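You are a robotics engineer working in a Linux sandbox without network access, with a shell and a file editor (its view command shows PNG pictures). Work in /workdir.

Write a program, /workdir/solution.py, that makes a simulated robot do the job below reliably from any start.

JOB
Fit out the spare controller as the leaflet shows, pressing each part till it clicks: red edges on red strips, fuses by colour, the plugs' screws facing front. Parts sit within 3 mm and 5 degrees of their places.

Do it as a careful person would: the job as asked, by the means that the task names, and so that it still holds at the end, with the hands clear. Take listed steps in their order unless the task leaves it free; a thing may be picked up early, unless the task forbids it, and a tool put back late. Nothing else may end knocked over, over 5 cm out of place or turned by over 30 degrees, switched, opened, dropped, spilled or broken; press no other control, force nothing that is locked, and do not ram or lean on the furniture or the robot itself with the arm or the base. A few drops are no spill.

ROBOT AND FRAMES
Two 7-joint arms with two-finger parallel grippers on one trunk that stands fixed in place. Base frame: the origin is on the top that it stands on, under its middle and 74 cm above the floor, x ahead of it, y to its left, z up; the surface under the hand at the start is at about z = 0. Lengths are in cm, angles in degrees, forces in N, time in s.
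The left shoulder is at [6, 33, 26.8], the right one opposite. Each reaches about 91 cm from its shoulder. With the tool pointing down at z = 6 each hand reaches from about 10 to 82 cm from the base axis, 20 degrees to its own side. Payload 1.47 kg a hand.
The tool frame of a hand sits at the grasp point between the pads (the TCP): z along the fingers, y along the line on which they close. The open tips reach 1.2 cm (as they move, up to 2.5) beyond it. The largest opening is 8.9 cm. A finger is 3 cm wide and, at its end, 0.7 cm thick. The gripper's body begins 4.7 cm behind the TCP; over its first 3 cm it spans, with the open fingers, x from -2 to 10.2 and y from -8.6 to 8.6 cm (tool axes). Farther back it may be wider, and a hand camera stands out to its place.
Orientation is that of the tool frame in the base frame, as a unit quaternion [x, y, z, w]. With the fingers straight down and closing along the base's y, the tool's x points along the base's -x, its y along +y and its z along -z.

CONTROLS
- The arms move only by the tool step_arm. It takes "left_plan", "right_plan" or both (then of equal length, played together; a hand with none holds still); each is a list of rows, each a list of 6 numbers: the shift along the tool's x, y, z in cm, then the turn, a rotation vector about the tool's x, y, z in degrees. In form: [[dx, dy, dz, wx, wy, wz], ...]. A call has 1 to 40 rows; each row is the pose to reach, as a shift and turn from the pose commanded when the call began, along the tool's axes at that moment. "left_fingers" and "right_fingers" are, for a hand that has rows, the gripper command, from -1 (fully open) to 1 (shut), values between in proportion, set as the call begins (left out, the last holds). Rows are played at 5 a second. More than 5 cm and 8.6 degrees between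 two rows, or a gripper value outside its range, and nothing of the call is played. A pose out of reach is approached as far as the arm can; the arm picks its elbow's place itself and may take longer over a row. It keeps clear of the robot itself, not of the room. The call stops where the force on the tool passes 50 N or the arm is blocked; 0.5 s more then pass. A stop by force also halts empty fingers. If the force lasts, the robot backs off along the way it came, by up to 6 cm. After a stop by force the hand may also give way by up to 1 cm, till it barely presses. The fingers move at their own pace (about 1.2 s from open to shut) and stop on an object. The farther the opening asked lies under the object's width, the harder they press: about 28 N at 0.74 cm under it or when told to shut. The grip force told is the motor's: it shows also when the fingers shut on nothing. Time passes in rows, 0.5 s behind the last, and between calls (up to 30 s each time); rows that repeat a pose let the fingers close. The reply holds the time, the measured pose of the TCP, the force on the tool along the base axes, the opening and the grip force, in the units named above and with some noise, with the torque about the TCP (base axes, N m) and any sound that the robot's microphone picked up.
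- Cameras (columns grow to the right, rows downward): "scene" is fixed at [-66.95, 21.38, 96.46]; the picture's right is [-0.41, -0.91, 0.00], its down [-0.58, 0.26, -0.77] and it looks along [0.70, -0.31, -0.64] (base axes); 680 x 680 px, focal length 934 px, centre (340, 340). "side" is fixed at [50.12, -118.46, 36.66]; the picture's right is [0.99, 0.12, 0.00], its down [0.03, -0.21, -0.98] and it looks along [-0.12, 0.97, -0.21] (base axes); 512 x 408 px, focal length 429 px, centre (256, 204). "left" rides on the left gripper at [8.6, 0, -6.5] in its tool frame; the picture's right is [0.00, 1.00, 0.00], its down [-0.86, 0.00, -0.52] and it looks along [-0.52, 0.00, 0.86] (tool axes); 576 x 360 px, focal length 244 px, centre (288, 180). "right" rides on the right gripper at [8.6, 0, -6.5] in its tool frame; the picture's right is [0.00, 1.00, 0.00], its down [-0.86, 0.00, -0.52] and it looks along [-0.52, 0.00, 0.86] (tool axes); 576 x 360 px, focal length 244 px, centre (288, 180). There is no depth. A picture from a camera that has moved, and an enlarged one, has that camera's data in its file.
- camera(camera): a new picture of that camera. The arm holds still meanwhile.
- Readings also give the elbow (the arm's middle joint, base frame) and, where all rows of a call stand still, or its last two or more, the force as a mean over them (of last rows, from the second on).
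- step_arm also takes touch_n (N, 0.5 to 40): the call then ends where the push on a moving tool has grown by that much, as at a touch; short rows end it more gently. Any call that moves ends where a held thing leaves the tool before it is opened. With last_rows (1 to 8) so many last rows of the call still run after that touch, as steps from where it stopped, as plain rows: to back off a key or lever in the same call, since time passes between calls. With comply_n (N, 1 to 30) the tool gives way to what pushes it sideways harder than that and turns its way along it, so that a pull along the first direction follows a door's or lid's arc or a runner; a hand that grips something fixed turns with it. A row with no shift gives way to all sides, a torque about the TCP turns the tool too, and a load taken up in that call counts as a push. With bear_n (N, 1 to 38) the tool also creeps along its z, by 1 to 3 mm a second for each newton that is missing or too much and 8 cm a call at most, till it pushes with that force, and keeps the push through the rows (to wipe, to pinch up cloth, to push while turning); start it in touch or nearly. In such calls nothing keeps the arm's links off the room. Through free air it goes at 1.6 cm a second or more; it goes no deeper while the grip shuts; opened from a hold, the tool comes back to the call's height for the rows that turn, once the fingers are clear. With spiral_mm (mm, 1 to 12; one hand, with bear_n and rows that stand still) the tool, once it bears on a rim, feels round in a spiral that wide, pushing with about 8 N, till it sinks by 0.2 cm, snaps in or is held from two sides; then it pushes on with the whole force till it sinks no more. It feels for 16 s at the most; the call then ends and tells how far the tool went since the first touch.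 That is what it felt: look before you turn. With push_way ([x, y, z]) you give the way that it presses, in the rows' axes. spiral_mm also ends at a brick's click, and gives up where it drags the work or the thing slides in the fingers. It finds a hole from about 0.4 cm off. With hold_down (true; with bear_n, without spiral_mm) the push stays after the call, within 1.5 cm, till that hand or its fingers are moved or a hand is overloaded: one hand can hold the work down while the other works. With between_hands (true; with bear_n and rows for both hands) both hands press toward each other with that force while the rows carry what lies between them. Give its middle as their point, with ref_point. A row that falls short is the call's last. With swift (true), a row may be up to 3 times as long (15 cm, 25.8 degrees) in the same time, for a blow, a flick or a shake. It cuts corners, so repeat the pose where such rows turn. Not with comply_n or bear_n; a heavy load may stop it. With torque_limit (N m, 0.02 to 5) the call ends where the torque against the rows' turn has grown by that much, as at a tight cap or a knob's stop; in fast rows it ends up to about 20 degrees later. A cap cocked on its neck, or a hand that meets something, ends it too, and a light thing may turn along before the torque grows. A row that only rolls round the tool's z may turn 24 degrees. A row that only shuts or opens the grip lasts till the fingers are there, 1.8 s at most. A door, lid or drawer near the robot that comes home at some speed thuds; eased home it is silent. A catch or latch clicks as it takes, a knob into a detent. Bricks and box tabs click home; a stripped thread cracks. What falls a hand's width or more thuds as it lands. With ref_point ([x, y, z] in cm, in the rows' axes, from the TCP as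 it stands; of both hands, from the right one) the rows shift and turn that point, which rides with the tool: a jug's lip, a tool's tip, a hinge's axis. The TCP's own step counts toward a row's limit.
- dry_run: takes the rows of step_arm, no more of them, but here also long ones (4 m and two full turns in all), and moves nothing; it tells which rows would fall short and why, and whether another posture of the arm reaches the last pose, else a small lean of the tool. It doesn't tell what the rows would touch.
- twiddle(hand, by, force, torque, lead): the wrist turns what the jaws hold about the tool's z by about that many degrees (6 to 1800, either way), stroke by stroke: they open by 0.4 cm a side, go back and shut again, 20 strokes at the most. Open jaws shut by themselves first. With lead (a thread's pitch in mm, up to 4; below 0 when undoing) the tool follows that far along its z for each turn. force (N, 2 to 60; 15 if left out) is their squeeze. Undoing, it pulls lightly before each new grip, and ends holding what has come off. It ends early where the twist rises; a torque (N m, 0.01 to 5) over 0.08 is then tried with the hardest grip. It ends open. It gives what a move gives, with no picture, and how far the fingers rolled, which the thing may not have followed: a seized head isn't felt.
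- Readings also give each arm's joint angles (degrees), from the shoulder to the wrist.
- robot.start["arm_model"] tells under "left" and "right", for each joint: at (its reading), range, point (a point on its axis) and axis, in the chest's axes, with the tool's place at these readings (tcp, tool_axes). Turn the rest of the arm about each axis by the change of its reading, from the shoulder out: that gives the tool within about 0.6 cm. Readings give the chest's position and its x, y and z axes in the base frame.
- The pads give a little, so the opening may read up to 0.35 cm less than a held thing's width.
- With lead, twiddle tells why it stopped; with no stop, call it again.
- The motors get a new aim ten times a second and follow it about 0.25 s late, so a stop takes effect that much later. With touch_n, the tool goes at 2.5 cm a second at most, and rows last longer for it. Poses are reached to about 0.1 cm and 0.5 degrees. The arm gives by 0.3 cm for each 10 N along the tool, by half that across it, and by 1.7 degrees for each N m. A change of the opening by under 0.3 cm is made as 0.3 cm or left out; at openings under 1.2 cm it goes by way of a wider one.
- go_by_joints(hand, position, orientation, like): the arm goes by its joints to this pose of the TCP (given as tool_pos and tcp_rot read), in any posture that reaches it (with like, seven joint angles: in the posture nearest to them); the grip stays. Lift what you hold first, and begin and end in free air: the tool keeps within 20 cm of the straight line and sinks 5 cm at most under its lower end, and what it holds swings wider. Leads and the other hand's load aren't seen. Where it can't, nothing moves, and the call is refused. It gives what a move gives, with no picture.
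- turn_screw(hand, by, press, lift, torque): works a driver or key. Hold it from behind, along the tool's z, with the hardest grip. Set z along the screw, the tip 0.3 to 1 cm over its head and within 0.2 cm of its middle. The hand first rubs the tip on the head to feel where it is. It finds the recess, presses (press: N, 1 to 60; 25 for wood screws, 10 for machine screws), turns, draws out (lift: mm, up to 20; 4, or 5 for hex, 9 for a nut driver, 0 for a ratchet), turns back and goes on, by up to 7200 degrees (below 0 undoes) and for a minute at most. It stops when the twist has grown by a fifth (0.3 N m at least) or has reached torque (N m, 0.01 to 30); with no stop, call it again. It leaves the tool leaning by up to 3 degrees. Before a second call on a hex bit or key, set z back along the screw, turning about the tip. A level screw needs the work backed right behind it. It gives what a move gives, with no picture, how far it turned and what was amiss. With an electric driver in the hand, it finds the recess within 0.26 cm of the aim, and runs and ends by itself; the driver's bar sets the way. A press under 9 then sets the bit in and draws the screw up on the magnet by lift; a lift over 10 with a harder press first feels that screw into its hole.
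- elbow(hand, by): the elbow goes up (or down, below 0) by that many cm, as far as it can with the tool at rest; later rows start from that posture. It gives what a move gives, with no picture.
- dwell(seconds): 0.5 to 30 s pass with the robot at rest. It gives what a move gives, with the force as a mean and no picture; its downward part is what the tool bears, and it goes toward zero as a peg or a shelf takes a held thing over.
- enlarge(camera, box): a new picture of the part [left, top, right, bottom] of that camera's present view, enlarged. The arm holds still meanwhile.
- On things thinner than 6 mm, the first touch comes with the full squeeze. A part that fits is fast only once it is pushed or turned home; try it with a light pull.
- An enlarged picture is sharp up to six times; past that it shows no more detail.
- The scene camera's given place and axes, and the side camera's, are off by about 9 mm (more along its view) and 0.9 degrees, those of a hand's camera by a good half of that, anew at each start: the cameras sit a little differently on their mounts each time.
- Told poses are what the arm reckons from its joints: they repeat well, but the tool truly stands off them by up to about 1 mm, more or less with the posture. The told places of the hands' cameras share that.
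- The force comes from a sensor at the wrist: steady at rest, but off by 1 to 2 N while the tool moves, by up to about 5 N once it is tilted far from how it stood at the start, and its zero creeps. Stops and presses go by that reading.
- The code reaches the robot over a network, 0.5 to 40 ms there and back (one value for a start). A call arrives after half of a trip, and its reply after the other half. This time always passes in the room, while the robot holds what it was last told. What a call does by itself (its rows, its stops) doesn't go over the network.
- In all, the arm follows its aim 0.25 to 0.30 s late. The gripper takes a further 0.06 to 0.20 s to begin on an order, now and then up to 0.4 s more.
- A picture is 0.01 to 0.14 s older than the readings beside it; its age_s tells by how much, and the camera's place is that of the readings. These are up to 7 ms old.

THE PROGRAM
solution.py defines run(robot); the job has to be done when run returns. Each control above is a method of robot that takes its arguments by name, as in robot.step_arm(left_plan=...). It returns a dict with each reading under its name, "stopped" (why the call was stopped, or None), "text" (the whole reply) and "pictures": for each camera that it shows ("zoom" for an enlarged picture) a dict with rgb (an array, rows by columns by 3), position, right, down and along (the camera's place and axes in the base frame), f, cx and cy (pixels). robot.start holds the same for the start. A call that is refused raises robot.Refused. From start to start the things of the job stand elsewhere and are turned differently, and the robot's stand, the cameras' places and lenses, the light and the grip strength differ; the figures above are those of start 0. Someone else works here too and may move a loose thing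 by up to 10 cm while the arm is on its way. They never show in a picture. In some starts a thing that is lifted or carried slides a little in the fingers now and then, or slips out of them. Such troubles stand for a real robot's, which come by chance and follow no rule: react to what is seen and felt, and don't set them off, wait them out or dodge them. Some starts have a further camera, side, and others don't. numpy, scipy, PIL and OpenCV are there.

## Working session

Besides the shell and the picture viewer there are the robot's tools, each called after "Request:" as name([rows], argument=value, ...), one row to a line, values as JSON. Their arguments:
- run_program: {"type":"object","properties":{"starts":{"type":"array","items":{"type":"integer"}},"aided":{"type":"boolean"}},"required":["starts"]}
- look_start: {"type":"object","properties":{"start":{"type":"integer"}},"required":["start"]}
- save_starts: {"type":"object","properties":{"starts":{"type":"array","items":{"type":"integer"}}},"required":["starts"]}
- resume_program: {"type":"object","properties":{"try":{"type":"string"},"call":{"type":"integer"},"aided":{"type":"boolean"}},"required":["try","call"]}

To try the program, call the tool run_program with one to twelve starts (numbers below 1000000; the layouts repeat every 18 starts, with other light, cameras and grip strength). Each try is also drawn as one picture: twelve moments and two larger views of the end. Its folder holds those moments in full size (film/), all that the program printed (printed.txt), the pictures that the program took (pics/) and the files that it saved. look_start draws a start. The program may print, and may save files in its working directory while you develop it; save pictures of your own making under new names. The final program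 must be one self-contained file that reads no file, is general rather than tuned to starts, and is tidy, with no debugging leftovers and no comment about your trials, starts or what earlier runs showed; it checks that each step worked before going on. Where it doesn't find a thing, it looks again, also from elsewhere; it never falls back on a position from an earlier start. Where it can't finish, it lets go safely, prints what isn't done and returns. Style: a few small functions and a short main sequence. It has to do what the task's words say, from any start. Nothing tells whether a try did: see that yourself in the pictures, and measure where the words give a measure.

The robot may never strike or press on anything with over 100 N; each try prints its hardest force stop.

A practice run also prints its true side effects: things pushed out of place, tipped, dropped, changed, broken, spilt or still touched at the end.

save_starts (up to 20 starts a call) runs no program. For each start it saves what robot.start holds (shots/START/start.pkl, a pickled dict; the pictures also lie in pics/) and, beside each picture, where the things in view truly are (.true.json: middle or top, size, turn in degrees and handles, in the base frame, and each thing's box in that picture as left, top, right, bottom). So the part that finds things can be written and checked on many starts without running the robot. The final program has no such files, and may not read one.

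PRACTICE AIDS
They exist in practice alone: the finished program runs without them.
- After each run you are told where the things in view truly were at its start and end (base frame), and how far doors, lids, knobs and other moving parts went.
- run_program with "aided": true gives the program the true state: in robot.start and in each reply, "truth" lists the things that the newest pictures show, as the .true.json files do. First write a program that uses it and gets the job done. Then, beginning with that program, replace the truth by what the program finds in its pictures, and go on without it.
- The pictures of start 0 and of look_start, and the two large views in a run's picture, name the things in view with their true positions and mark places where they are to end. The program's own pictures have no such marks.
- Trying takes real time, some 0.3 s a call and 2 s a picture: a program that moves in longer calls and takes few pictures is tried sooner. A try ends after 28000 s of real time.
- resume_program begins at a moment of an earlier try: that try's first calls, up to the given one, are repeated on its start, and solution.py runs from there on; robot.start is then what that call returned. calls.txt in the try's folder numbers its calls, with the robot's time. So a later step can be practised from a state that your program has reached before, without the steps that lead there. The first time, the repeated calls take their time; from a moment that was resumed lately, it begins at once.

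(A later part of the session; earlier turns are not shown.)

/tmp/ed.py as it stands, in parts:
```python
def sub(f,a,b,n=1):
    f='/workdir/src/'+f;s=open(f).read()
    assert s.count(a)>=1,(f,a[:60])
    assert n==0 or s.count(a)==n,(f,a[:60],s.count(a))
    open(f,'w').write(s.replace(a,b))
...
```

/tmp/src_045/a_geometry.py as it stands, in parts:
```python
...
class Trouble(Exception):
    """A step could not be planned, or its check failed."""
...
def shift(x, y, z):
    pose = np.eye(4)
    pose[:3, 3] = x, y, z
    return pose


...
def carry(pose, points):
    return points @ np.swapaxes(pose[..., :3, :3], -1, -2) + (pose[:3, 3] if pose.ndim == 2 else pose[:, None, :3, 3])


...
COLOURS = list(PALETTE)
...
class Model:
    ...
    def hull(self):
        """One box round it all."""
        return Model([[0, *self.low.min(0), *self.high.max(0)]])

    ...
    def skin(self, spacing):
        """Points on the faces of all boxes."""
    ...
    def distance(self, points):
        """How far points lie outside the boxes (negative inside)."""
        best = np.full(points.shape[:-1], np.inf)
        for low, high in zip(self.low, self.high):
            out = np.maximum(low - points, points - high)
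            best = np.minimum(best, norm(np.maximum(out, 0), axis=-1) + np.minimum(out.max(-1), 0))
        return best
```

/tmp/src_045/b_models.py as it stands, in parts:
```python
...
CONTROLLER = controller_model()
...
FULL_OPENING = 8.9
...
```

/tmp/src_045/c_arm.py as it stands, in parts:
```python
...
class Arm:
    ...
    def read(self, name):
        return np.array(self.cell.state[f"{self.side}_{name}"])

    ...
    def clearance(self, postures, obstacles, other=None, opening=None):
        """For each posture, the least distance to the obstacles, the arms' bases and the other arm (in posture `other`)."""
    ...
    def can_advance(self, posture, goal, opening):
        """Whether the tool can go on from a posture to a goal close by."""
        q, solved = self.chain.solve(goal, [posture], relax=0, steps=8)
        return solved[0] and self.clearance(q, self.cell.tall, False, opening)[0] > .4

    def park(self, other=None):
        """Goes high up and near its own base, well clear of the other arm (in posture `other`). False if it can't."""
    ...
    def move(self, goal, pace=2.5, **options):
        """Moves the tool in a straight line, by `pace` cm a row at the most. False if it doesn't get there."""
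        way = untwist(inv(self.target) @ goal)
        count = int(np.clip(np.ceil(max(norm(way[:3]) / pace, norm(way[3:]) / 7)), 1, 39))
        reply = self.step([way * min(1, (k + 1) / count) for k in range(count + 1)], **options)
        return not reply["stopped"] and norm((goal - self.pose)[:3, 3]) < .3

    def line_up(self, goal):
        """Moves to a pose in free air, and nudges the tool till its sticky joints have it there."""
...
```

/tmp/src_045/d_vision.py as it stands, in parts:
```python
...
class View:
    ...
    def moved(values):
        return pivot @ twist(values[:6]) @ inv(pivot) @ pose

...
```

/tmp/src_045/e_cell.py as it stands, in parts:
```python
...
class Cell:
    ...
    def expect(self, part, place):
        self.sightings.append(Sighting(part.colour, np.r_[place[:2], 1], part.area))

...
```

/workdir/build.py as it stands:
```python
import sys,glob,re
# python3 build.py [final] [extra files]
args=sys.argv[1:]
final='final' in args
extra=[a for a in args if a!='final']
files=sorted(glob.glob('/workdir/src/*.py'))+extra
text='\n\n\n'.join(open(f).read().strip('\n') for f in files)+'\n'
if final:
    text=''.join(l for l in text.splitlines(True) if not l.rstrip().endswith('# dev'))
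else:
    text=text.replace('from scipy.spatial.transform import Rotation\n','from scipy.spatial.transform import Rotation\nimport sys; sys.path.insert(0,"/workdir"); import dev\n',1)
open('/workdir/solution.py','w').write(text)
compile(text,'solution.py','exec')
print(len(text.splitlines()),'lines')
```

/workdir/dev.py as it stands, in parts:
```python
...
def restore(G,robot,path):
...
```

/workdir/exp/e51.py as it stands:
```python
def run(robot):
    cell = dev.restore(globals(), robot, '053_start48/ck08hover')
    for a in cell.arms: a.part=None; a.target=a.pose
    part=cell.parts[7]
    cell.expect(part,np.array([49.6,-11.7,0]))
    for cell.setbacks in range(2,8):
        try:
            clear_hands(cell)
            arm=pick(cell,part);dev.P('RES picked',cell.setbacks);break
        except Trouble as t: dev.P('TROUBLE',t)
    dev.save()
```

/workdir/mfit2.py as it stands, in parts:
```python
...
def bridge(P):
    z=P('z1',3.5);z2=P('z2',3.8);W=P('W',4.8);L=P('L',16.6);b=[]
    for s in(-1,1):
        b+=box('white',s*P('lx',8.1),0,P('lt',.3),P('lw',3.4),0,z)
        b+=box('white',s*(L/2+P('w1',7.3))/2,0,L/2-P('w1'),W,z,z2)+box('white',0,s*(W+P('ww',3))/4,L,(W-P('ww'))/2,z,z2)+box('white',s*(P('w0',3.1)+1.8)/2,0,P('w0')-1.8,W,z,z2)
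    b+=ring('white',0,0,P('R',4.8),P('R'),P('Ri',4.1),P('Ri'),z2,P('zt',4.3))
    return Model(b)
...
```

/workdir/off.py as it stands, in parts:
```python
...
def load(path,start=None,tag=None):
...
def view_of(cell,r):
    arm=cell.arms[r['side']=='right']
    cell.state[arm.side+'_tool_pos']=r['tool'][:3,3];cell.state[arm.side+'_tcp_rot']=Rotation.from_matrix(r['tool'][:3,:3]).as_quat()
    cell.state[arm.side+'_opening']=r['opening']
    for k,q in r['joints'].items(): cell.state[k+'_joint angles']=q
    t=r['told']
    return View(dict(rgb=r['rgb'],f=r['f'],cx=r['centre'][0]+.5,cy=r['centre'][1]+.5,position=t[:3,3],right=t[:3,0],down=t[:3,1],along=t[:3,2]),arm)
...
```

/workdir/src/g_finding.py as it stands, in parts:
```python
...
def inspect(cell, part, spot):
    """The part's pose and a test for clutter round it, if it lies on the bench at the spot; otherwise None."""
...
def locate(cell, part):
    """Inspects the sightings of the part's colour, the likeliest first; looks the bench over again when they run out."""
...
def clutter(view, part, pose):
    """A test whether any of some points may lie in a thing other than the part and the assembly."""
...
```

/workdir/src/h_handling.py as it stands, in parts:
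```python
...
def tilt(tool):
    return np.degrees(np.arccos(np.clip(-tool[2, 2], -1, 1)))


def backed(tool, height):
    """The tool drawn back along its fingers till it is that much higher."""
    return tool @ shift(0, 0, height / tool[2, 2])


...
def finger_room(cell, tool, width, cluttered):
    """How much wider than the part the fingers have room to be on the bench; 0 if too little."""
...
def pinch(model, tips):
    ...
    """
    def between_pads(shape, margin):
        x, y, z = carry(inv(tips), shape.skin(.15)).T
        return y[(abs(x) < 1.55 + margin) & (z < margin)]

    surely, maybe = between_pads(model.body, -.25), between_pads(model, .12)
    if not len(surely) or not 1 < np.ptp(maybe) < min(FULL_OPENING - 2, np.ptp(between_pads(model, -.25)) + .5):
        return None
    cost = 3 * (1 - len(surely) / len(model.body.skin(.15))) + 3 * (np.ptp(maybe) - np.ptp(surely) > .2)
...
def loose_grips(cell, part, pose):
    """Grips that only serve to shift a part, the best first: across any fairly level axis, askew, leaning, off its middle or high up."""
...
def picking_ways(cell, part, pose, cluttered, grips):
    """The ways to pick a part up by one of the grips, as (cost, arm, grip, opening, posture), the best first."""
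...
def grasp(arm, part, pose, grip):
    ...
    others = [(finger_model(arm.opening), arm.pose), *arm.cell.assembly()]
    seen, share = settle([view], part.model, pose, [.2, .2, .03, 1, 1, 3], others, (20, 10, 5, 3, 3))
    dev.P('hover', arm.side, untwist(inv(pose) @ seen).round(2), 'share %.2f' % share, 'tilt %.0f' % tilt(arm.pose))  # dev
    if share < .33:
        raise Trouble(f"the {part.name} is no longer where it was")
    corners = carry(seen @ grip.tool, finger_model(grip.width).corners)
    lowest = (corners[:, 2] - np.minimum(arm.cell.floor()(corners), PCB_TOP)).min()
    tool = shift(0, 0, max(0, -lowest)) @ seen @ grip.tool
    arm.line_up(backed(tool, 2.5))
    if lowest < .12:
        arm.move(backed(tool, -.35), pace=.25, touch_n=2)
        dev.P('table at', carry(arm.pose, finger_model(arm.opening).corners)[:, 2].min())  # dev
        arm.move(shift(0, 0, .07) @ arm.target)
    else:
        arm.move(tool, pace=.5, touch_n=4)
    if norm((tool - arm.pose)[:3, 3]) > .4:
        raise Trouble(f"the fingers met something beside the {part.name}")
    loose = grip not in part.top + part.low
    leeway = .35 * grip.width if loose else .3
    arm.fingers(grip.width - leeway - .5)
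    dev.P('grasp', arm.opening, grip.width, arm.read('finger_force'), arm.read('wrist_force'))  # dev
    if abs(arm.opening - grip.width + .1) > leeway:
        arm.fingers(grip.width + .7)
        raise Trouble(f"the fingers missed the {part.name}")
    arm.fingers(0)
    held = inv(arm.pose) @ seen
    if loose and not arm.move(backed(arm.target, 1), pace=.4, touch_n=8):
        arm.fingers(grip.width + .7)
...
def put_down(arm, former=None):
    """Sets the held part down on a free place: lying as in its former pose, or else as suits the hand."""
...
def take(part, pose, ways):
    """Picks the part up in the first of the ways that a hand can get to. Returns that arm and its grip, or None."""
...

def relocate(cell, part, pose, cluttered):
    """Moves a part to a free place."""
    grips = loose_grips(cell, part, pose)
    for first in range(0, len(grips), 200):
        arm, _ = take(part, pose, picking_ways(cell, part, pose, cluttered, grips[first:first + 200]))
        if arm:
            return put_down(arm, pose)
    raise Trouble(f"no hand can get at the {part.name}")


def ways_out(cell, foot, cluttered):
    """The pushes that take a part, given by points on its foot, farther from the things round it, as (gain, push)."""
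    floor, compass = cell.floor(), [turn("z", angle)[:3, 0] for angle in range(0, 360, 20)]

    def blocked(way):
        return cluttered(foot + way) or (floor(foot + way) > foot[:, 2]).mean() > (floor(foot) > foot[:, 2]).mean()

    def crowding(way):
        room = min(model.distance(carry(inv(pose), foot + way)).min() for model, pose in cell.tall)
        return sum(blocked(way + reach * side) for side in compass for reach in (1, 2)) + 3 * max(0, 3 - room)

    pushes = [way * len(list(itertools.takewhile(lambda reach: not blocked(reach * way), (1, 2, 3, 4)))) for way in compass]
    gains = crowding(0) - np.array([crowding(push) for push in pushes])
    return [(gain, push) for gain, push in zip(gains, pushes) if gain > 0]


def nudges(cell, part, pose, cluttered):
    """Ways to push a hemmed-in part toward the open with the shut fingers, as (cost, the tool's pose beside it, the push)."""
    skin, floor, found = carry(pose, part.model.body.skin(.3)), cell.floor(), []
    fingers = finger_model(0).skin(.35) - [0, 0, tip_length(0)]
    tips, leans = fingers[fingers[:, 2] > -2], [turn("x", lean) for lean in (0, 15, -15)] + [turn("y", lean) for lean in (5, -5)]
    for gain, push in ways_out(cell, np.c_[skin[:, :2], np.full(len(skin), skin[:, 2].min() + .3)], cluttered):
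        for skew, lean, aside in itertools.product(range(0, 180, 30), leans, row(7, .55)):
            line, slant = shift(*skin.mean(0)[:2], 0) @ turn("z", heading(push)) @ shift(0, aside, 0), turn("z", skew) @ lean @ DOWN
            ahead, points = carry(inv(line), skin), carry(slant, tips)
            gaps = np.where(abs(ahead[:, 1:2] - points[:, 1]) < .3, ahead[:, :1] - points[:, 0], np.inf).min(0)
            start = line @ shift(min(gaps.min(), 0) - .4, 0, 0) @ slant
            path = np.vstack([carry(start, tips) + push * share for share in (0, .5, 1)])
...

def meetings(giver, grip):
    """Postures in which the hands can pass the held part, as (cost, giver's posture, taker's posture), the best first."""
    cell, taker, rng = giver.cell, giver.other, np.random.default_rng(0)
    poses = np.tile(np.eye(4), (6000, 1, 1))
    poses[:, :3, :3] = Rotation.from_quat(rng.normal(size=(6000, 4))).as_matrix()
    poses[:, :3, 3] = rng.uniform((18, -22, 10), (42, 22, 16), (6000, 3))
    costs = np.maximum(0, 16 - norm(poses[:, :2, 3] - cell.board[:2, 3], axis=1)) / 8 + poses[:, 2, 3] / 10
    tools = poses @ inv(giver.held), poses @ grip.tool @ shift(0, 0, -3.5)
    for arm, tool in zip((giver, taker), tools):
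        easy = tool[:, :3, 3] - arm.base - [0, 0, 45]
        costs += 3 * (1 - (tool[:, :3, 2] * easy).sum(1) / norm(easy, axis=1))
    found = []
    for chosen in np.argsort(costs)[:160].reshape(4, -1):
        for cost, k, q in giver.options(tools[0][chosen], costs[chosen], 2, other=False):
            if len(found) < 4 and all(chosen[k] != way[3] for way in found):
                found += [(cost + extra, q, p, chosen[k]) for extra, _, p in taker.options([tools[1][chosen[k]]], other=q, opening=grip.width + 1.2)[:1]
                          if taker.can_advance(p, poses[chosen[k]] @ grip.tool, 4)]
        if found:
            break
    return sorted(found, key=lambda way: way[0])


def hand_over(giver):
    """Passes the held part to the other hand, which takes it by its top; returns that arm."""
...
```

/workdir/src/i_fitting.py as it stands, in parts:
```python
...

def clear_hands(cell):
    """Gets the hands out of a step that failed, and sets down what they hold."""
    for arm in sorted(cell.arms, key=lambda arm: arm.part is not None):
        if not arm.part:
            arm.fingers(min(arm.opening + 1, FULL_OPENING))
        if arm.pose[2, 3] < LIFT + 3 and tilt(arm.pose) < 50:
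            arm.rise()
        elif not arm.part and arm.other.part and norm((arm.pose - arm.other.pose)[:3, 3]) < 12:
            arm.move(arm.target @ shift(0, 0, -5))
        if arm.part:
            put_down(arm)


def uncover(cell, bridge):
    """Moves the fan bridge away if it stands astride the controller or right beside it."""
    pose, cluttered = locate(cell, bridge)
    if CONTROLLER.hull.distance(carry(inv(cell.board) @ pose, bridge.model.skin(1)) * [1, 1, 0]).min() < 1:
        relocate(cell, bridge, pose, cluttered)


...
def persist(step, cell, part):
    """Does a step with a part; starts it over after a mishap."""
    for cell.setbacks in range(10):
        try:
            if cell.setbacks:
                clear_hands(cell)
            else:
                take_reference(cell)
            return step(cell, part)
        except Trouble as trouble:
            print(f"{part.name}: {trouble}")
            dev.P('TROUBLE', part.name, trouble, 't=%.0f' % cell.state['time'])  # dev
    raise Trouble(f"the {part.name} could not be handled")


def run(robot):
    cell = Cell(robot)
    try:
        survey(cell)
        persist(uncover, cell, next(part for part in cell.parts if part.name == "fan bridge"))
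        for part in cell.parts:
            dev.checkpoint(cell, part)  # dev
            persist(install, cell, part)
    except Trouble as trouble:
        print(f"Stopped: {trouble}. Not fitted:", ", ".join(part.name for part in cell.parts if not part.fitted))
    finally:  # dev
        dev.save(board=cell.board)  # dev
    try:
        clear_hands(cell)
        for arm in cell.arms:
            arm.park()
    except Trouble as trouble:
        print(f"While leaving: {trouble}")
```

Request:
resume_program(try="053_start48", call=162)

```text
start 48: the program ran to its end; ended at 610 s after 267 calls; force stops 0; side effects: none; picture: runs/055_start48/film.png
truly, at the start (base frame, cm): stepper driver middle [20.4, 8.6, 0.7], turned -162.0 degrees; stepper driver middle [26.0, 11.6, 0.7], turned 45.0 degrees; stepper driver middle [16.7, -20.1, 0.7], turned -112.0 degrees; stepper driver middle [16.6, -11.3, 0.7], turned 132.0 degrees; stepper driver middle [32.5, 9.5, 0.7], turned -79.0 degrees; processor board middle [36.0, -4.8, 0.7], turned -113.0 degrees; relay middle [39.4, -11.9, 0.9], turned 66.0 degrees; red fuse middle [50.4, -43.8, 1.4], turned -37.0 degrees; yellow fuse middle [38.4, -35.2, 0.2], turned -97.0 degrees; small terminal plug middle [53.7, -35.2, 0.7], turned -112.0 degrees; medium terminal plug middle [40.3, -39.3, 1.1], turned -29.0 degrees; large terminal plug middle [50.4, -28.9, 1.1], turned -46.0 degrees; fan bridge middle [54.0, -24.4, 2.2], turned -37.0 degrees; fan middle [59.9, -41.7, 0.8], turned 142.0 degrees; controller leaflet middle [57.1, -3.5, 13.3], turned -49.0 degrees; fuse holder middle [48.8, -42.6, 0.6], turned -37.0 degrees
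truly, at the end (base frame, cm): stepper driver middle [20.4, 8.6, 0.7], turned -162.0 degrees; stepper driver middle [26.0, 11.6, 0.7], turned 45.0 degrees; stepper driver middle [16.7, -20.1, 0.7], turned -112.0 degrees; stepper driver middle [16.6, -11.3, 0.7], turned 132.0 degrees; stepper driver middle [32.5, 9.5, 0.7], turned -79.0 degrees; processor board middle [36.0, -4.8, 0.7], turned -113.0 degrees; relay middle [39.4, -11.9, 0.9], turned 66.0 degrees; red fuse middle [44.5, -16.0, 0.2], turned 128.0 degrees; yellow fuse middle [38.4, -35.2, 0.2], turned -97.0 degrees; small terminal plug middle [53.7, -35.2, 0.7], turned -112.0 degrees; medium terminal plug middle [40.3, -39.3, 1.1], turned -29.0 degrees; large terminal plug middle [50.4, -28.9, 1.1], turned -46.0 degrees; fan bridge middle [54.0, -24.4, 2.2], turned -37.0 degrees; fan middle [59.9, -41.7, 0.8], turned 142.0 degrees; controller leaflet middle [57.1, -3.5, 13.3], turned -49.0 degrees; fuse holder middle [48.8, -42.6, 0.6], turned -37.0 degrees
```

```bash
cd /workdir && grep  "RES\|~" runs/055_start48/dbg.txt | cut -c1-200 | head -80
```

```text
RES pinch 1.2 4 up 0.07 under 0.1 1.8 0.0 [-0.1  0.2 -0.7]
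RES drag True 1.8 0.0 [-0.2  0.5 -1. ]
RES moved -0.0 of 3, across 0.0 turn [1. 0. 0.]
RES pinch 1.2 4 up 0.02 under 0.1 1.8 0.7 [0.3 0.4 0.3]
RES drag True 1.8 0.6 [-0.1  0.7 -0.6]
RES moved 3.0 of 3, across 0.0 turn [0. 0. 1.]
RES pinch 0.9 0 up 0.07 under 0.0 1.92 0.1 [-0.3  0.3 -0.4]
RES drag True 1.92 0.1 [-0.1  0.4 -0.7]
RES moved 0.0 of 3, across 0.1 turn [ 0. -0.  1.]
RES pinch 0.9 0 up 0.02 under 0.0 1.92 0.2 [-0.5  1.   0.1]
RES drag False 1.92 0.1 [-1.   0.5  0.5]
RES moved 0.1 of 3, across 0.2 turn [-0.  0.  0.]
RES pinch 0.9 0 up 0.07 under 0.2 1.16 0.0 [-0.5  0.9  1.1]
   ~ step_arm #507 t=368.5 ['stopped in row 1 (left hand): the held thing left the tool; the commanded pose is now the measured o']
RES drag False 1.68 0.0 [-0.1  0.1  0.2]
RES moved -0.0 of 3, across 0.3 turn [0. 0. 0.]
RES pinch 0.9 0 up 0.02 under 0.2 1.88 17.5 [-0.4  0.2 -0.4]
RES drag True 1.88 17.5 [ 0.   0.7 -0.5]
RES moved 3.0 of 3, across 0.1 turn [-0. -0.  1.]
RES pinch 0.9 0 up 0.07 under 0.1 1.8 0.3 [-0.3 -0.1  0.5]
RES drag True 1.88 1.8 [-0.4  0.3 -0.3]
RES moved 2.8 of 3, across 0.2 turn [ 0. -0.  1.]
RES pinch 0.9 0 up 0.02 under 0.1 1.92 3.0 [-0.5 -0.1  0.4]
RES drag True 1.92 2.5 [-0.2  0.5 -0.5]
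RES moved 3.0 of 3, across 0.1 turn [0. 0. 1.]
RES pinch 0.9 0 up 0.07 under 0.0 1.88 0.1 [-0.5  0.1 -0.3]
RES drag True 1.88 1.0 [-0.7  0.3 -0.3]
RES moved 2.4 of 3, across 0.1 turn [-0. -0.  0.]
RES pinch 0.9 0 up 0.02 under 0.0 1.88 0.2 [-0.2  0.5  0.5]
RES drag True 1.88 0.5 [-0.4  0.3  0.1]
RES moved 2.5 of 3, across 0.1 turn [ 0. -0.  0.]
RES pinch 0.9 0 up 0.07 under 0.2 1.64 0.0 [-0.5  0.7  2.5]
RES drag True 1.64 0.4 [-1.8 -0.4  2.8]
RES moved 2.6 of 3, across 0.3 turn [ 0.  0. -0.]
RES pinch 0.9 0 up 0.02 under 0.2 1.92 18.5 [-0.3  0.5  0.1]
RES drag True 1.92 18.0 [-0.4  0.3 -0.4]
```

```bash
cd /workdir && cat > /tmp/e.py <<'EOF'
import sys;sys.path.insert(0,'/workdir')
from ed import *
s=open('/workdir/src/h_handling.py').read()
a=s.index('def relocate(');b=s.index('def meetings(')
new='''def relocate(cell, part, pose, cluttered):
    """Moves a part to a free place. False if no hand can get at it."""
    grips = loose_grips(cell, part, pose)
    for first in range(0, len(grips), 200):
        arm, _ = take(part, pose, picking_ways(cell, part, pose, cluttered, grips[first:first + 200]))
        if arm:
            put_down(arm, pose)
            return True
    return False


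def make_room(cell, part, pose):
    """Moves away a loose part that lies close beside this one. False if there is none that can be moved."""
    middle = carry(pose, part.model.middle)
    for other in {other.area + COLOURS.index(other.colour): other for other in cell.parts if not other.fitted and other is not part}.values():
        spots = [place for colour, place, _ in cell.sightings if colour == other.colour and 1 < norm((place - middle)[:2]) < 4 + other.model.size[0] / 2]
        found = inspect(cell, other, spots[-1]) if spots else None
        if found and norm(carry(found[0], other.model.middle) - middle) > 1 and relocate(cell, other, *found):
            cell.expect(part, middle)
            return True
    return False


def pick(cell, part):
    """Picks the part up so that it can be fitted; if it lies badly for that, moves it to a better place first."""
    for _ in range(4):
        pose, cluttered = locate(cell, part)
        grips = [grip for grip in part.top + part.low if tilt(pose @ grip.tool) < 33]
        arm, grip = take(part, pose, picking_ways(cell, part, pose, cluttered, grips))
        if arm:
            return arm if grip in part.top else hand_over(arm)
        if not relocate(cell, part, pose, cluttered) and not make_room(cell, part, pose):
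            break
    raise Trouble(f"no hand can get at the {part.name}")


'''
open('/workdir/src/h_handling.py','w').write(s[:a]+new+s[b:])
sub('h_handling.py','''    def between_pads(shape, margin):
        x, y, z = carry(inv(tips), shape.skin(.15)).T
        return y[(abs(x) < 1.55 + margin) & (z < margin)]

    surely, maybe = between_pads(model.body, -.25), between_pads(model, .12)
    if not len(surely) or not 1 < np.ptp(maybe) < min(FULL_OPENING - 2, np.ptp(between_pads(model, -.25)) + .5):
''','''    def between_pads(shape, at_sides, at_tips):
        x, y, z = carry(inv(tips), shape.skin(.15)).T
        return y[(abs(x) < 1.55 + at_sides) & (z < at_tips)]

    surely, maybe = between_pads(model.body, -.25, -.25), between_pads(model, .12, .12)
    if not len(surely) or not 1 < np.ptp(maybe) < min(FULL_OPENING - 2, np.ptp(between_pads(model, -.25, -.1)) + .5):
''')
sub('h_handling.py','''    arm.line_up(backed(tool, 2.5))
    if lowest < .12:''','''    loose = grip not in part.top + part.low
    arm.line_up(backed(tool, 2.5))
    if lowest < .12:''')
sub('h_handling.py','''        arm.move(shift(0, 0, .07) @ arm.target)
''','''        arm.move(shift(0, 0, .02 if loose else .07) @ arm.target)
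''')
sub('h_handling.py','''    loose = grip not in part.top + part.low
    leeway''','''    leeway''')
sub('i_fitting.py','''.min() < 1:
        relocate(cell, bridge, pose, cluttered)
''','''.min() < 1:
        relocate(cell, bridge, pose, cluttered)
''')
EOF
python3 /tmp/e.py; python3 build.py
cat > t4.py <<'EOF'
from off import *
import time
out=pickle.load(open('/tmp/hem.pkl','rb'));n=0
recs=pickle.load(open('/tmp/rf51.pkl','rb'))
wides=[r for r in recs if r['tag']=='wide'];hov=[r for r in recs if r['tag']=='hover']
out={'053_start%d/ck08hover'%s:c for s,c in out.items()}
out['045_start51/ck07']=[(wides[w],hov[h]['pose']) for w,h in ((0,0),(1,1),(5,4),(6,5),(7,6))]
for s,cases in out.items():
    cell=dev.restore(globals(),types.SimpleNamespace(start={}),s)
    for a in cell.arms: a.part=None
    part=cell.parts[7];cell.setbacks=2
    for w,pose in cases:
        v=view_of(cell,w);cl=clutter(v,part,pose)
        mid=carry(pose,part.model.middle)
        t=time.time()
        G=loose_grips(cell,part,pose);ok=[g for g in G if finger_room(cell,pose@g.tool,g.width,cl)];W=picking_ways(cell,part,pose,cl,ok)
        print(s,mid,(carry(pose,np.array([[0,0,0],[0,0,1.885]]))[:,2]),len(G),len(ok),len(W),[('%.1f'%c,abs(g.tool[:3,1]).round(1),round(tilt(pose@g.tool)),'%.2f'%g.width) for c,a,g,o,q in W[:3]])
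EOF
./o.sh t4.py
```

```text
1720 lines
053_start48/ck08hover [ 49.661 -11.7     0.219] [0.178 0.26 ] 570 30 0 []
053_start48/ck08hover [ 49.664 -11.706   0.226] [0.198 0.253] 600 28 2 [('9.0', array([0., 0., 1.]), 2, '1.89'), ('9.8', array([0., 0., 1.]), 2, '1.89')]
053_start50/ck08hover [40.048  0.109  0.233] [0.19  0.276] 566 0 0 []
053_start50/ck08hover [39.165 -1.278  0.232] [0.19  0.274] 556 38 0 []
045_start51/ck07 [ 20.754 -23.506   0.277] [0.223 0.331] 638 70 16 [('2.0', array([0., 1., 0.]), 1, '1.88'), ('2.4', array([0., 1., 0.]), 1, '1.88'), ('2.7', array([0., 1., 0.]), 1, '1.88')]
045_start51/ck07 [ 21.345 -24.001   0.258] [0.219 0.298] 640 27 16 [('3.5', array([0., 1., 0.]), 0, '1.88'), ('3.6', array([0., 1., 0.]), 0, '1.88'), ('4.1', array([0. , 1. , 0.3]), 0, '2.13')]
045_start51/ck07 [39.189 -1.061  0.235] [0.198 0.272] 586 47 14 [('7.6', array([0., 0., 1.]), 2, '1.88'), ('8.1', array([0., 0., 1.]), 2, '1.88'), ('8.3', array([0., 0., 1.]), 2, '1.88')]
045_start51/ck07 [39.491 -2.91   0.231] [0.19  0.271] 572 39 6 [('8.6', array([0., 0., 1.]), 2, '1.88'), ('9.2', array([0., 0., 1.]), 2, '1.88'), ('9.3', array([0., 0., 1.]), 2, '1.88')]
045_start51/ck07 [39.804 -5.174  0.217] [0.176 0.259] 560 24 2 [('8.7', array([0., 0., 1.]), 3, '1.88'), ('9.2', array([0., 0., 1.]), 3, '1.88')]
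```

```bash
cd /workdir && cat > /tmp/e.py <<'EOF'
import sys;sys.path.insert(0,'/workdir')
from ed import *
sub('c_arm.py','''        return solved[0] and self.clearance(q, self.cell.tall, False, opening)[0] > .4
''','''        return solved[0] and self.clearance(q, self.cell.tall, False, opening)[0] > (.4 if self.cell.setbacks < 2 else 0)
''')
EOF
python3 /tmp/e.py; ./o.sh t4.py | cut -c1-150; python3 build.py exp/e51.py; sed -i 's/    part=cell.parts\[7\]/    part=cell.parts[7];cell.reference=None/' exp/e51.py; python3 build.py exp/e51.py
```

```text
053_start48/ck08hover [ 49.661 -11.7     0.219] [0.178 0.26 ] 570 30 6 [('8.8', array([0., 0., 1.]), 2, '1.88'), ('9.1', array([0., 0., 1.]), 2, '1.88
053_start48/ck08hover [ 49.664 -11.706   0.226] [0.198 0.253] 600 28 6 [('9.0', array([0., 0., 1.]), 2, '1.89'), ('9.1', array([0., 0., 1.]), 2, '1.89
053_start50/ck08hover [40.048  0.109  0.233] [0.19  0.276] 566 0 0 []
053_start50/ck08hover [39.165 -1.278  0.232] [0.19  0.274] 556 38 0 []
045_start51/ck07 [ 20.754 -23.506   0.277] [0.223 0.331] 638 70 16 [('2.0', array([0., 1., 0.]), 1, '1.88'), ('2.4', array([0., 1., 0.]), 1, '1.88'), 
045_start51/ck07 [ 21.345 -24.001   0.258] [0.219 0.298] 640 27 16 [('3.5', array([0., 1., 0.]), 0, '1.88'), ('3.6', array([0., 1., 0.]), 0, '1.88'), 
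045_start51/ck07 [39.189 -1.061  0.235] [0.198 0.272] 586 47 16 [('7.6', array([0., 0., 1.]), 2, '1.88'), ('7.6', array([0., 0., 1.]), 2, '1.88'), ('8
045_start51/ck07 [39.491 -2.91   0.231] [0.19  0.271] 572 39 14 [('8.6', array([0., 0., 1.]), 2, '1.88'), ('8.6', array([0., 0., 1.]), 2, '1.88'), ('8
045_start51/ck07 [39.804 -5.174  0.217] [0.176 0.259] 560 24 6 [('8.4', array([0., 0., 1.]), 3, '1.88'), ('8.6', array([0., 0., 1.]), 3, '1.88'), ('8.
1733 lines
1733 lines
```

Request:
resume_program(try="053_start48", call=162)

```text
start 48: the program ran to its end; ended at 306 s after 75 calls; force stops 0; side effects: cb fuse red is still touched; picture: runs/056_start48/film.png
truly, at the start (base frame, cm): stepper driver middle [20.4, 8.6, 0.7], turned -162.0 degrees; stepper driver middle [26.0, 11.6, 0.7], turned 45.0 degrees; stepper driver middle [16.7, -20.1, 0.7], turned -112.0 degrees; stepper driver middle [16.6, -11.3, 0.7], turned 132.0 degrees; stepper driver middle [32.5, 9.5, 0.7], turned -79.0 degrees; processor board middle [36.0, -4.8, 0.7], turned -113.0 degrees; relay middle [39.4, -11.9, 0.9], turned 66.0 degrees; red fuse middle [50.4, -43.8, 1.4], turned -37.0 degrees; yellow fuse middle [38.4, -35.2, 0.2], turned -97.0 degrees; small terminal plug middle [53.7, -35.2, 0.7], turned -112.0 degrees; medium terminal plug middle [40.3, -39.3, 1.1], turned -29.0 degrees; large terminal plug middle [50.4, -28.9, 1.1], turned -46.0 degrees; fan bridge middle [54.0, -24.4, 2.2], turned -37.0 degrees; fan middle [59.9, -41.7, 0.8], turned 142.0 degrees; controller leaflet middle [57.1, -3.5, 13.3], turned -49.0 degrees; fuse holder middle [48.8, -42.6, 0.6], turned -37.0 degrees
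truly, at the end (base frame, cm): stepper driver middle [20.4, 8.6, 0.7], turned -162.0 degrees; stepper driver middle [26.0, 11.6, 0.7], turned 45.0 degrees; stepper driver middle [16.7, -20.1, 0.7], turned -112.0 degrees; stepper driver middle [16.6, -11.3, 0.7], turned 132.0 degrees; stepper driver middle [32.5, 9.5, 0.7], turned -79.0 degrees; processor board middle [36.0, -4.8, 0.7], turned -113.0 degrees; relay middle [39.4, -11.9, 0.9], turned 66.0 degrees; red fuse middle [33.5, 4.7, 13.1], turned 110.0 degrees; yellow fuse middle [38.4, -35.2, 0.2], turned -97.0 degrees; small terminal plug middle [53.7, -35.2, 0.7], turned -112.0 degrees; medium terminal plug middle [40.3, -39.3, 1.1], turned -29.0 degrees; large terminal plug middle [50.4, -28.9, 1.1], turned -46.0 degrees; fan bridge middle [54.0, -24.4, 2.2], turned -37.0 degrees; fan middle [59.9, -41.7, 0.8], turned 142.0 degrees; controller leaflet middle [57.1, -3.5, 13.3], turned -49.0 degrees
```

```bash
cd /workdir && grep -v "guess" runs/056_start48/dbg.txt | cut -c1-200 | head -60; sed -e 's/053_start48/053_start50/; s/\[49.6,-11.7,0\]/[40,0,0]/' exp/e51.py > exp/e53.py; python3 build.py exp/e53.py
```

```text
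inspect right [ 49.9 -11.9   1. ] red fuse quality 0.93 t=216 False
ways []
ways ['8.8 l loose 1.4', '10.0 r loose 1.4']
hover left [ 0.    0.03 -0.05  0.26 -0.01  0.06] share 0.89 tilt 3
table at -0.03884982513836288
grasp 1.88 1.8849999999999998 27.3 [-0.5  0.3  0.1]
put down [27.  0.  0.] 0 49
inspect right [27.  -0.4  1. ] red fuse quality 0.91 t=264 False
ways ['2.8 l low 1.4', '3.3 r low 1.4', '4.2 l low 1.4', '6.2 r low 1.4']
hover left [-0.    0.12 -0.02  0.16  0.1  -0.04] share 0.96 tilt 0
table at -0.013827650017451454
grasp 1.8 1.8 23.1 [-0.1  0.4 -0.5]
REFUSED left [ 45.2 -14.    2.6 149.3 -23.4  -1.7 -41.2] [ 12.32    2.116  -3.081 169.018 -65.458 -47.058  -3.409]
track [[-0.03, -0.14, 0.09, -0.36, 0.99, 0.21], [-0.0, -0.0, 0.0, -0.0, 0.0, -0.0], [0.02, 0.09, -0.01, 0.0, -0.01, 0.01]] [0.887 0.875]
   [o001]
take 1.88 1.85 [-0.7 -0.5  1.8] [ 0.2  0.6 -0.5] [ 0.   0.  -0.1  0.   0.   0. ]
RES picked 2
1733 lines
```

Request:
resume_program(try="053_start50", call=177)

```text
start 50: the program ran to its end; ended at 380 s after 104 calls; force stops 0; side effects: cb fuse red is still touched; picture: runs/057_start50/film.png
truly, at the start (base frame, cm): stepper driver middle [36.7, -1.1, 0.7], turned 48.0 degrees; stepper driver middle [20.2, 18.8, 0.7], turned -172.0 degrees; stepper driver middle [9.5, -3.5, 0.7], turned 39.0 degrees; stepper driver middle [45.0, -11.5, 0.7], turned 94.0 degrees; stepper driver middle [25.1, 3.1, 0.7], turned -125.0 degrees; processor board middle [15.3, 10.3, 0.7], turned -111.0 degrees; relay middle [26.5, 28.4, 0.9], turned -19.0 degrees; red fuse middle [42.2, -40.0, 0.2], turned 172.0 degrees; yellow fuse middle [42.1, -22.7, 0.2], turned -92.0 degrees; small terminal plug middle [19.6, -24.3, 1.1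], turned -32.0 degrees; medium terminal plug middle [34.8, -18.9, 1.1], turned -19.0 degrees; large terminal plug middle [41.1, -14.6, 1.1], turned -11.0 degrees; fan bridge middle [55.5, -25.7, 2.2], turned 113.0 degrees; fan middle [29.8, -36.4, 0.8], turned 62.0 degrees; controller leaflet middle [48.9, 7.3, 13.3], turned -40.0 degrees; fuse holder middle [46.0, -31.1, 0.6], turned -45.0 degrees
truly, at the end (base frame, cm): stepper driver middle [33.0, -3.1, 0.7], turned 49.0 degrees; stepper driver middle [20.2, 18.8, 0.7], turned -172.0 degrees; stepper driver middle [9.5, -3.5, 0.7], turned 39.0 degrees; stepper driver middle [45.0, -11.5, 0.7], turned 94.0 degrees; stepper driver middle [25.1, 3.1, 0.7], turned -125.0 degrees; processor board middle [15.3, 10.3, 0.7], turned -111.0 degrees; relay middle [26.5, 28.4, 0.9], turned -19.0 degrees; red fuse middle [36.9, -1.3, 12.0], turned 128.0 degrees; yellow fuse middle [42.1, -22.7, 0.2], turned -92.0 degrees; small terminal plug middle [19.6, -24.3, 1.1], turned -32.0 degrees; medium terminal plug middle [34.8, -18.9, 1.1], turned -19.0 degrees; large terminal plug middle [41.1, -14.6, 1.1], turned -11.0 degrees; fan bridge middle [55.5, -25.7, 2.2], turned 113.0 degrees; fan middle [29.8, -36.4, 0.8], turned 62.0 degrees; controller leaflet middle [48.9, 7.3, 13.3], turned -40.0 degrees; fuse holder middle [46.0, -31.1, 0.6], turned -45.0 degrees
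```

```bash
cd /workdir && grep -v "guess" runs/057_start50/dbg.txt | cut -c1-200 | head -80
```

```text
inspect left [38.9 -1.4  1. ] red fuse quality 0.87 t=236 False
ways []
ways []
ways []
ways []
ways []
inspect right [37.1 -0.5  1. ] stepper driver 1 quality 0.80 t=250 False
ways ['2.8 l loose 1.4', '3.0 l loose 1.4', '3.7 r loose 1.4', '3.7 l loose 1.4']
hover left [ 0.    0.03 -0.02 -0.23 -0.05  0.13] share 0.81 tilt 0
table at 0.013727407189324747
grasp 2.04 2.0299999999999994 27.6 [-1.2  0.1  1.5]
put down [33. -3.  0.] 0 48
inspect right [38.8 -1.3  1. ] red fuse quality 0.89 t=298 False
ways []
ways ['2.5 l loose 1.4', '2.6 l loose 1.4', '2.7 l loose 1.4', '3.0 r loose 1.4']
hover left [ 0.01 -0.06 -0.06 -0.04 -0.25  0.  ] share 0.92 tilt 0
table at 0.0028315064050783434
grasp 1.89 1.8799999999999994 28.0 [-0.1 -0.9  0.7]
put down [39. -9.  0.] 0 49
inspect right [38.9 -9.2  1. ] red fuse quality 0.90 t=344 False
ways ['2.8 l low 1.4', '5.3 r low 1.4']
hover left [-0.01 -0.04  0.03 -0.12  0.15 -0.02] share 0.94 tilt 1
table at -0.02337336696556891
grasp 1.81 1.8 20.0 [-0.3 -0.4 -0.5]
track [[0.03, -0.01, -0.06, 0.04, 1.8, 0.15], [0.0, -0.0, -0.0, -0.0, -0.0, -0.0], [-0.07, -0.0, 0.12, 0.0, 0.02, 0.0]] [0.745 0.669]
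   [o001]
take 1.89 1.85 [-1.   2.2  0. ] [-1.1 -0.5  1.5] [-0.   0.  -0.2  0.   0.   0. ]
RES picked 2
```

```bash
cd /workdir && cat > /tmp/e.py <<'EOF'
import sys;sys.path.insert(0,'/workdir')
from ed import *
sub('i_fitting.py','''    if CONTROLLER.hull.distance(carry(inv(cell.board) @ pose, bridge.model.skin(1)) * [1, 1, 0]).min() < 1:
        relocate(cell, bridge, pose, cluttered)
''','''    gap = CONTROLLER.hull.distance(carry(inv(cell.board) @ pose, bridge.model.skin(1)) * [1, 1, 0]).min()
    if gap < 1 and not relocate(cell, bridge, pose, cluttered):
        raise Trouble("no hand can get at the fan bridge")
''')
sub('i_fitting.py','''        except Trouble as trouble:
            print(f"{part.name}: {trouble}")''','''        except (Trouble, cell.robot.Refused) as trouble:
            print(f"{part.name}: {trouble}")''')
sub('i_fitting.py','''def run(robot):''','''def leave(cell):
    """Sets down what the hands still hold, and takes them clear of the work."""
    for cell.setbacks in range(4):
        try:
            clear_hands(cell)
            for arm in cell.arms:
                arm.park()
            return
        except Trouble as trouble:
            print(f"While leaving: {trouble}")


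def run(robot):''')
sub('i_fitting.py','''    try:
        clear_hands(cell)
        for arm in cell.arms:
            arm.park()
    except Trouble as trouble:
        print(f"While leaving: {trouble}")''','''    leave(cell)''')
sub('h_handling.py','''    middle = carry(pose, part.model.middle)
    for other in {other.area + COLOURS.index(other.colour): other for other in cell.parts if not other.fitted and other is not part}.values():
        spots = [place for colour, place, _ in cell.sightings if colour == other.colour and 1 < norm((place - middle)[:2]) < 4 + other.model.size[0] / 2]
''','''    middle = carry(pose, part.model.middle)
    kinds = {(other.colour, other.area): other for other in cell.parts if not other.fitted and other is not part}
    for other in kinds.values():
        reach = 4 + other.model.size[0] / 2
        spots = [place for colour, place, _ in cell.sightings if colour == other.colour and 1 < norm((place - middle)[:2]) < reach]
''')
EOF
python3 /tmp/e.py; tail -45 src/i_fitting.py; python3 build.py; cp -r src /tmp/src_058; df -h /workdir | tail -1; du -sh runs
```

```text
def install(cell, part):
    fit_part(pick(cell, part))


def persist(step, cell, part):
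    """Does a step with a part; starts it over after a mishap."""
    for cell.setbacks in range(10):
        try:
            if cell.setbacks:
                clear_hands(cell)
            else:
                take_reference(cell)
            return step(cell, part)
        except (Trouble, cell.robot.Refused) as trouble:
            print(f"{part.name}: {trouble}")
            dev.P('TROUBLE', part.name, trouble, 't=%.0f' % cell.state['time'])  # dev
    raise Trouble(f"the {part.name} could not be handled")


def leave(cell):
    """Sets down what the hands still hold, and takes them clear of the work."""
    for cell.setbacks in range(4):
        try:
            clear_hands(cell)
            for arm in cell.arms:
                arm.park()
            return
        except Trouble as trouble:
            print(f"While leaving: {trouble}")


def run(robot):
    cell = Cell(robot)
    try:
        survey(cell)
        persist(uncover, cell, next(part for part in cell.parts if part.name == "fan bridge"))
        for part in cell.parts:
            dev.checkpoint(cell, part)  # dev
            persist(install, cell, part)
    except Trouble as trouble:
        print(f"Stopped: {trouble}. Not fitted:", ", ".join(part.name for part in cell.parts if not part.fitted))
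    finally:  # dev
        dev.save(board=cell.board)  # dev
    leave(cell)
1730 lines
/dev/vda        252G   14G   68G  17% /
12G	runs
```

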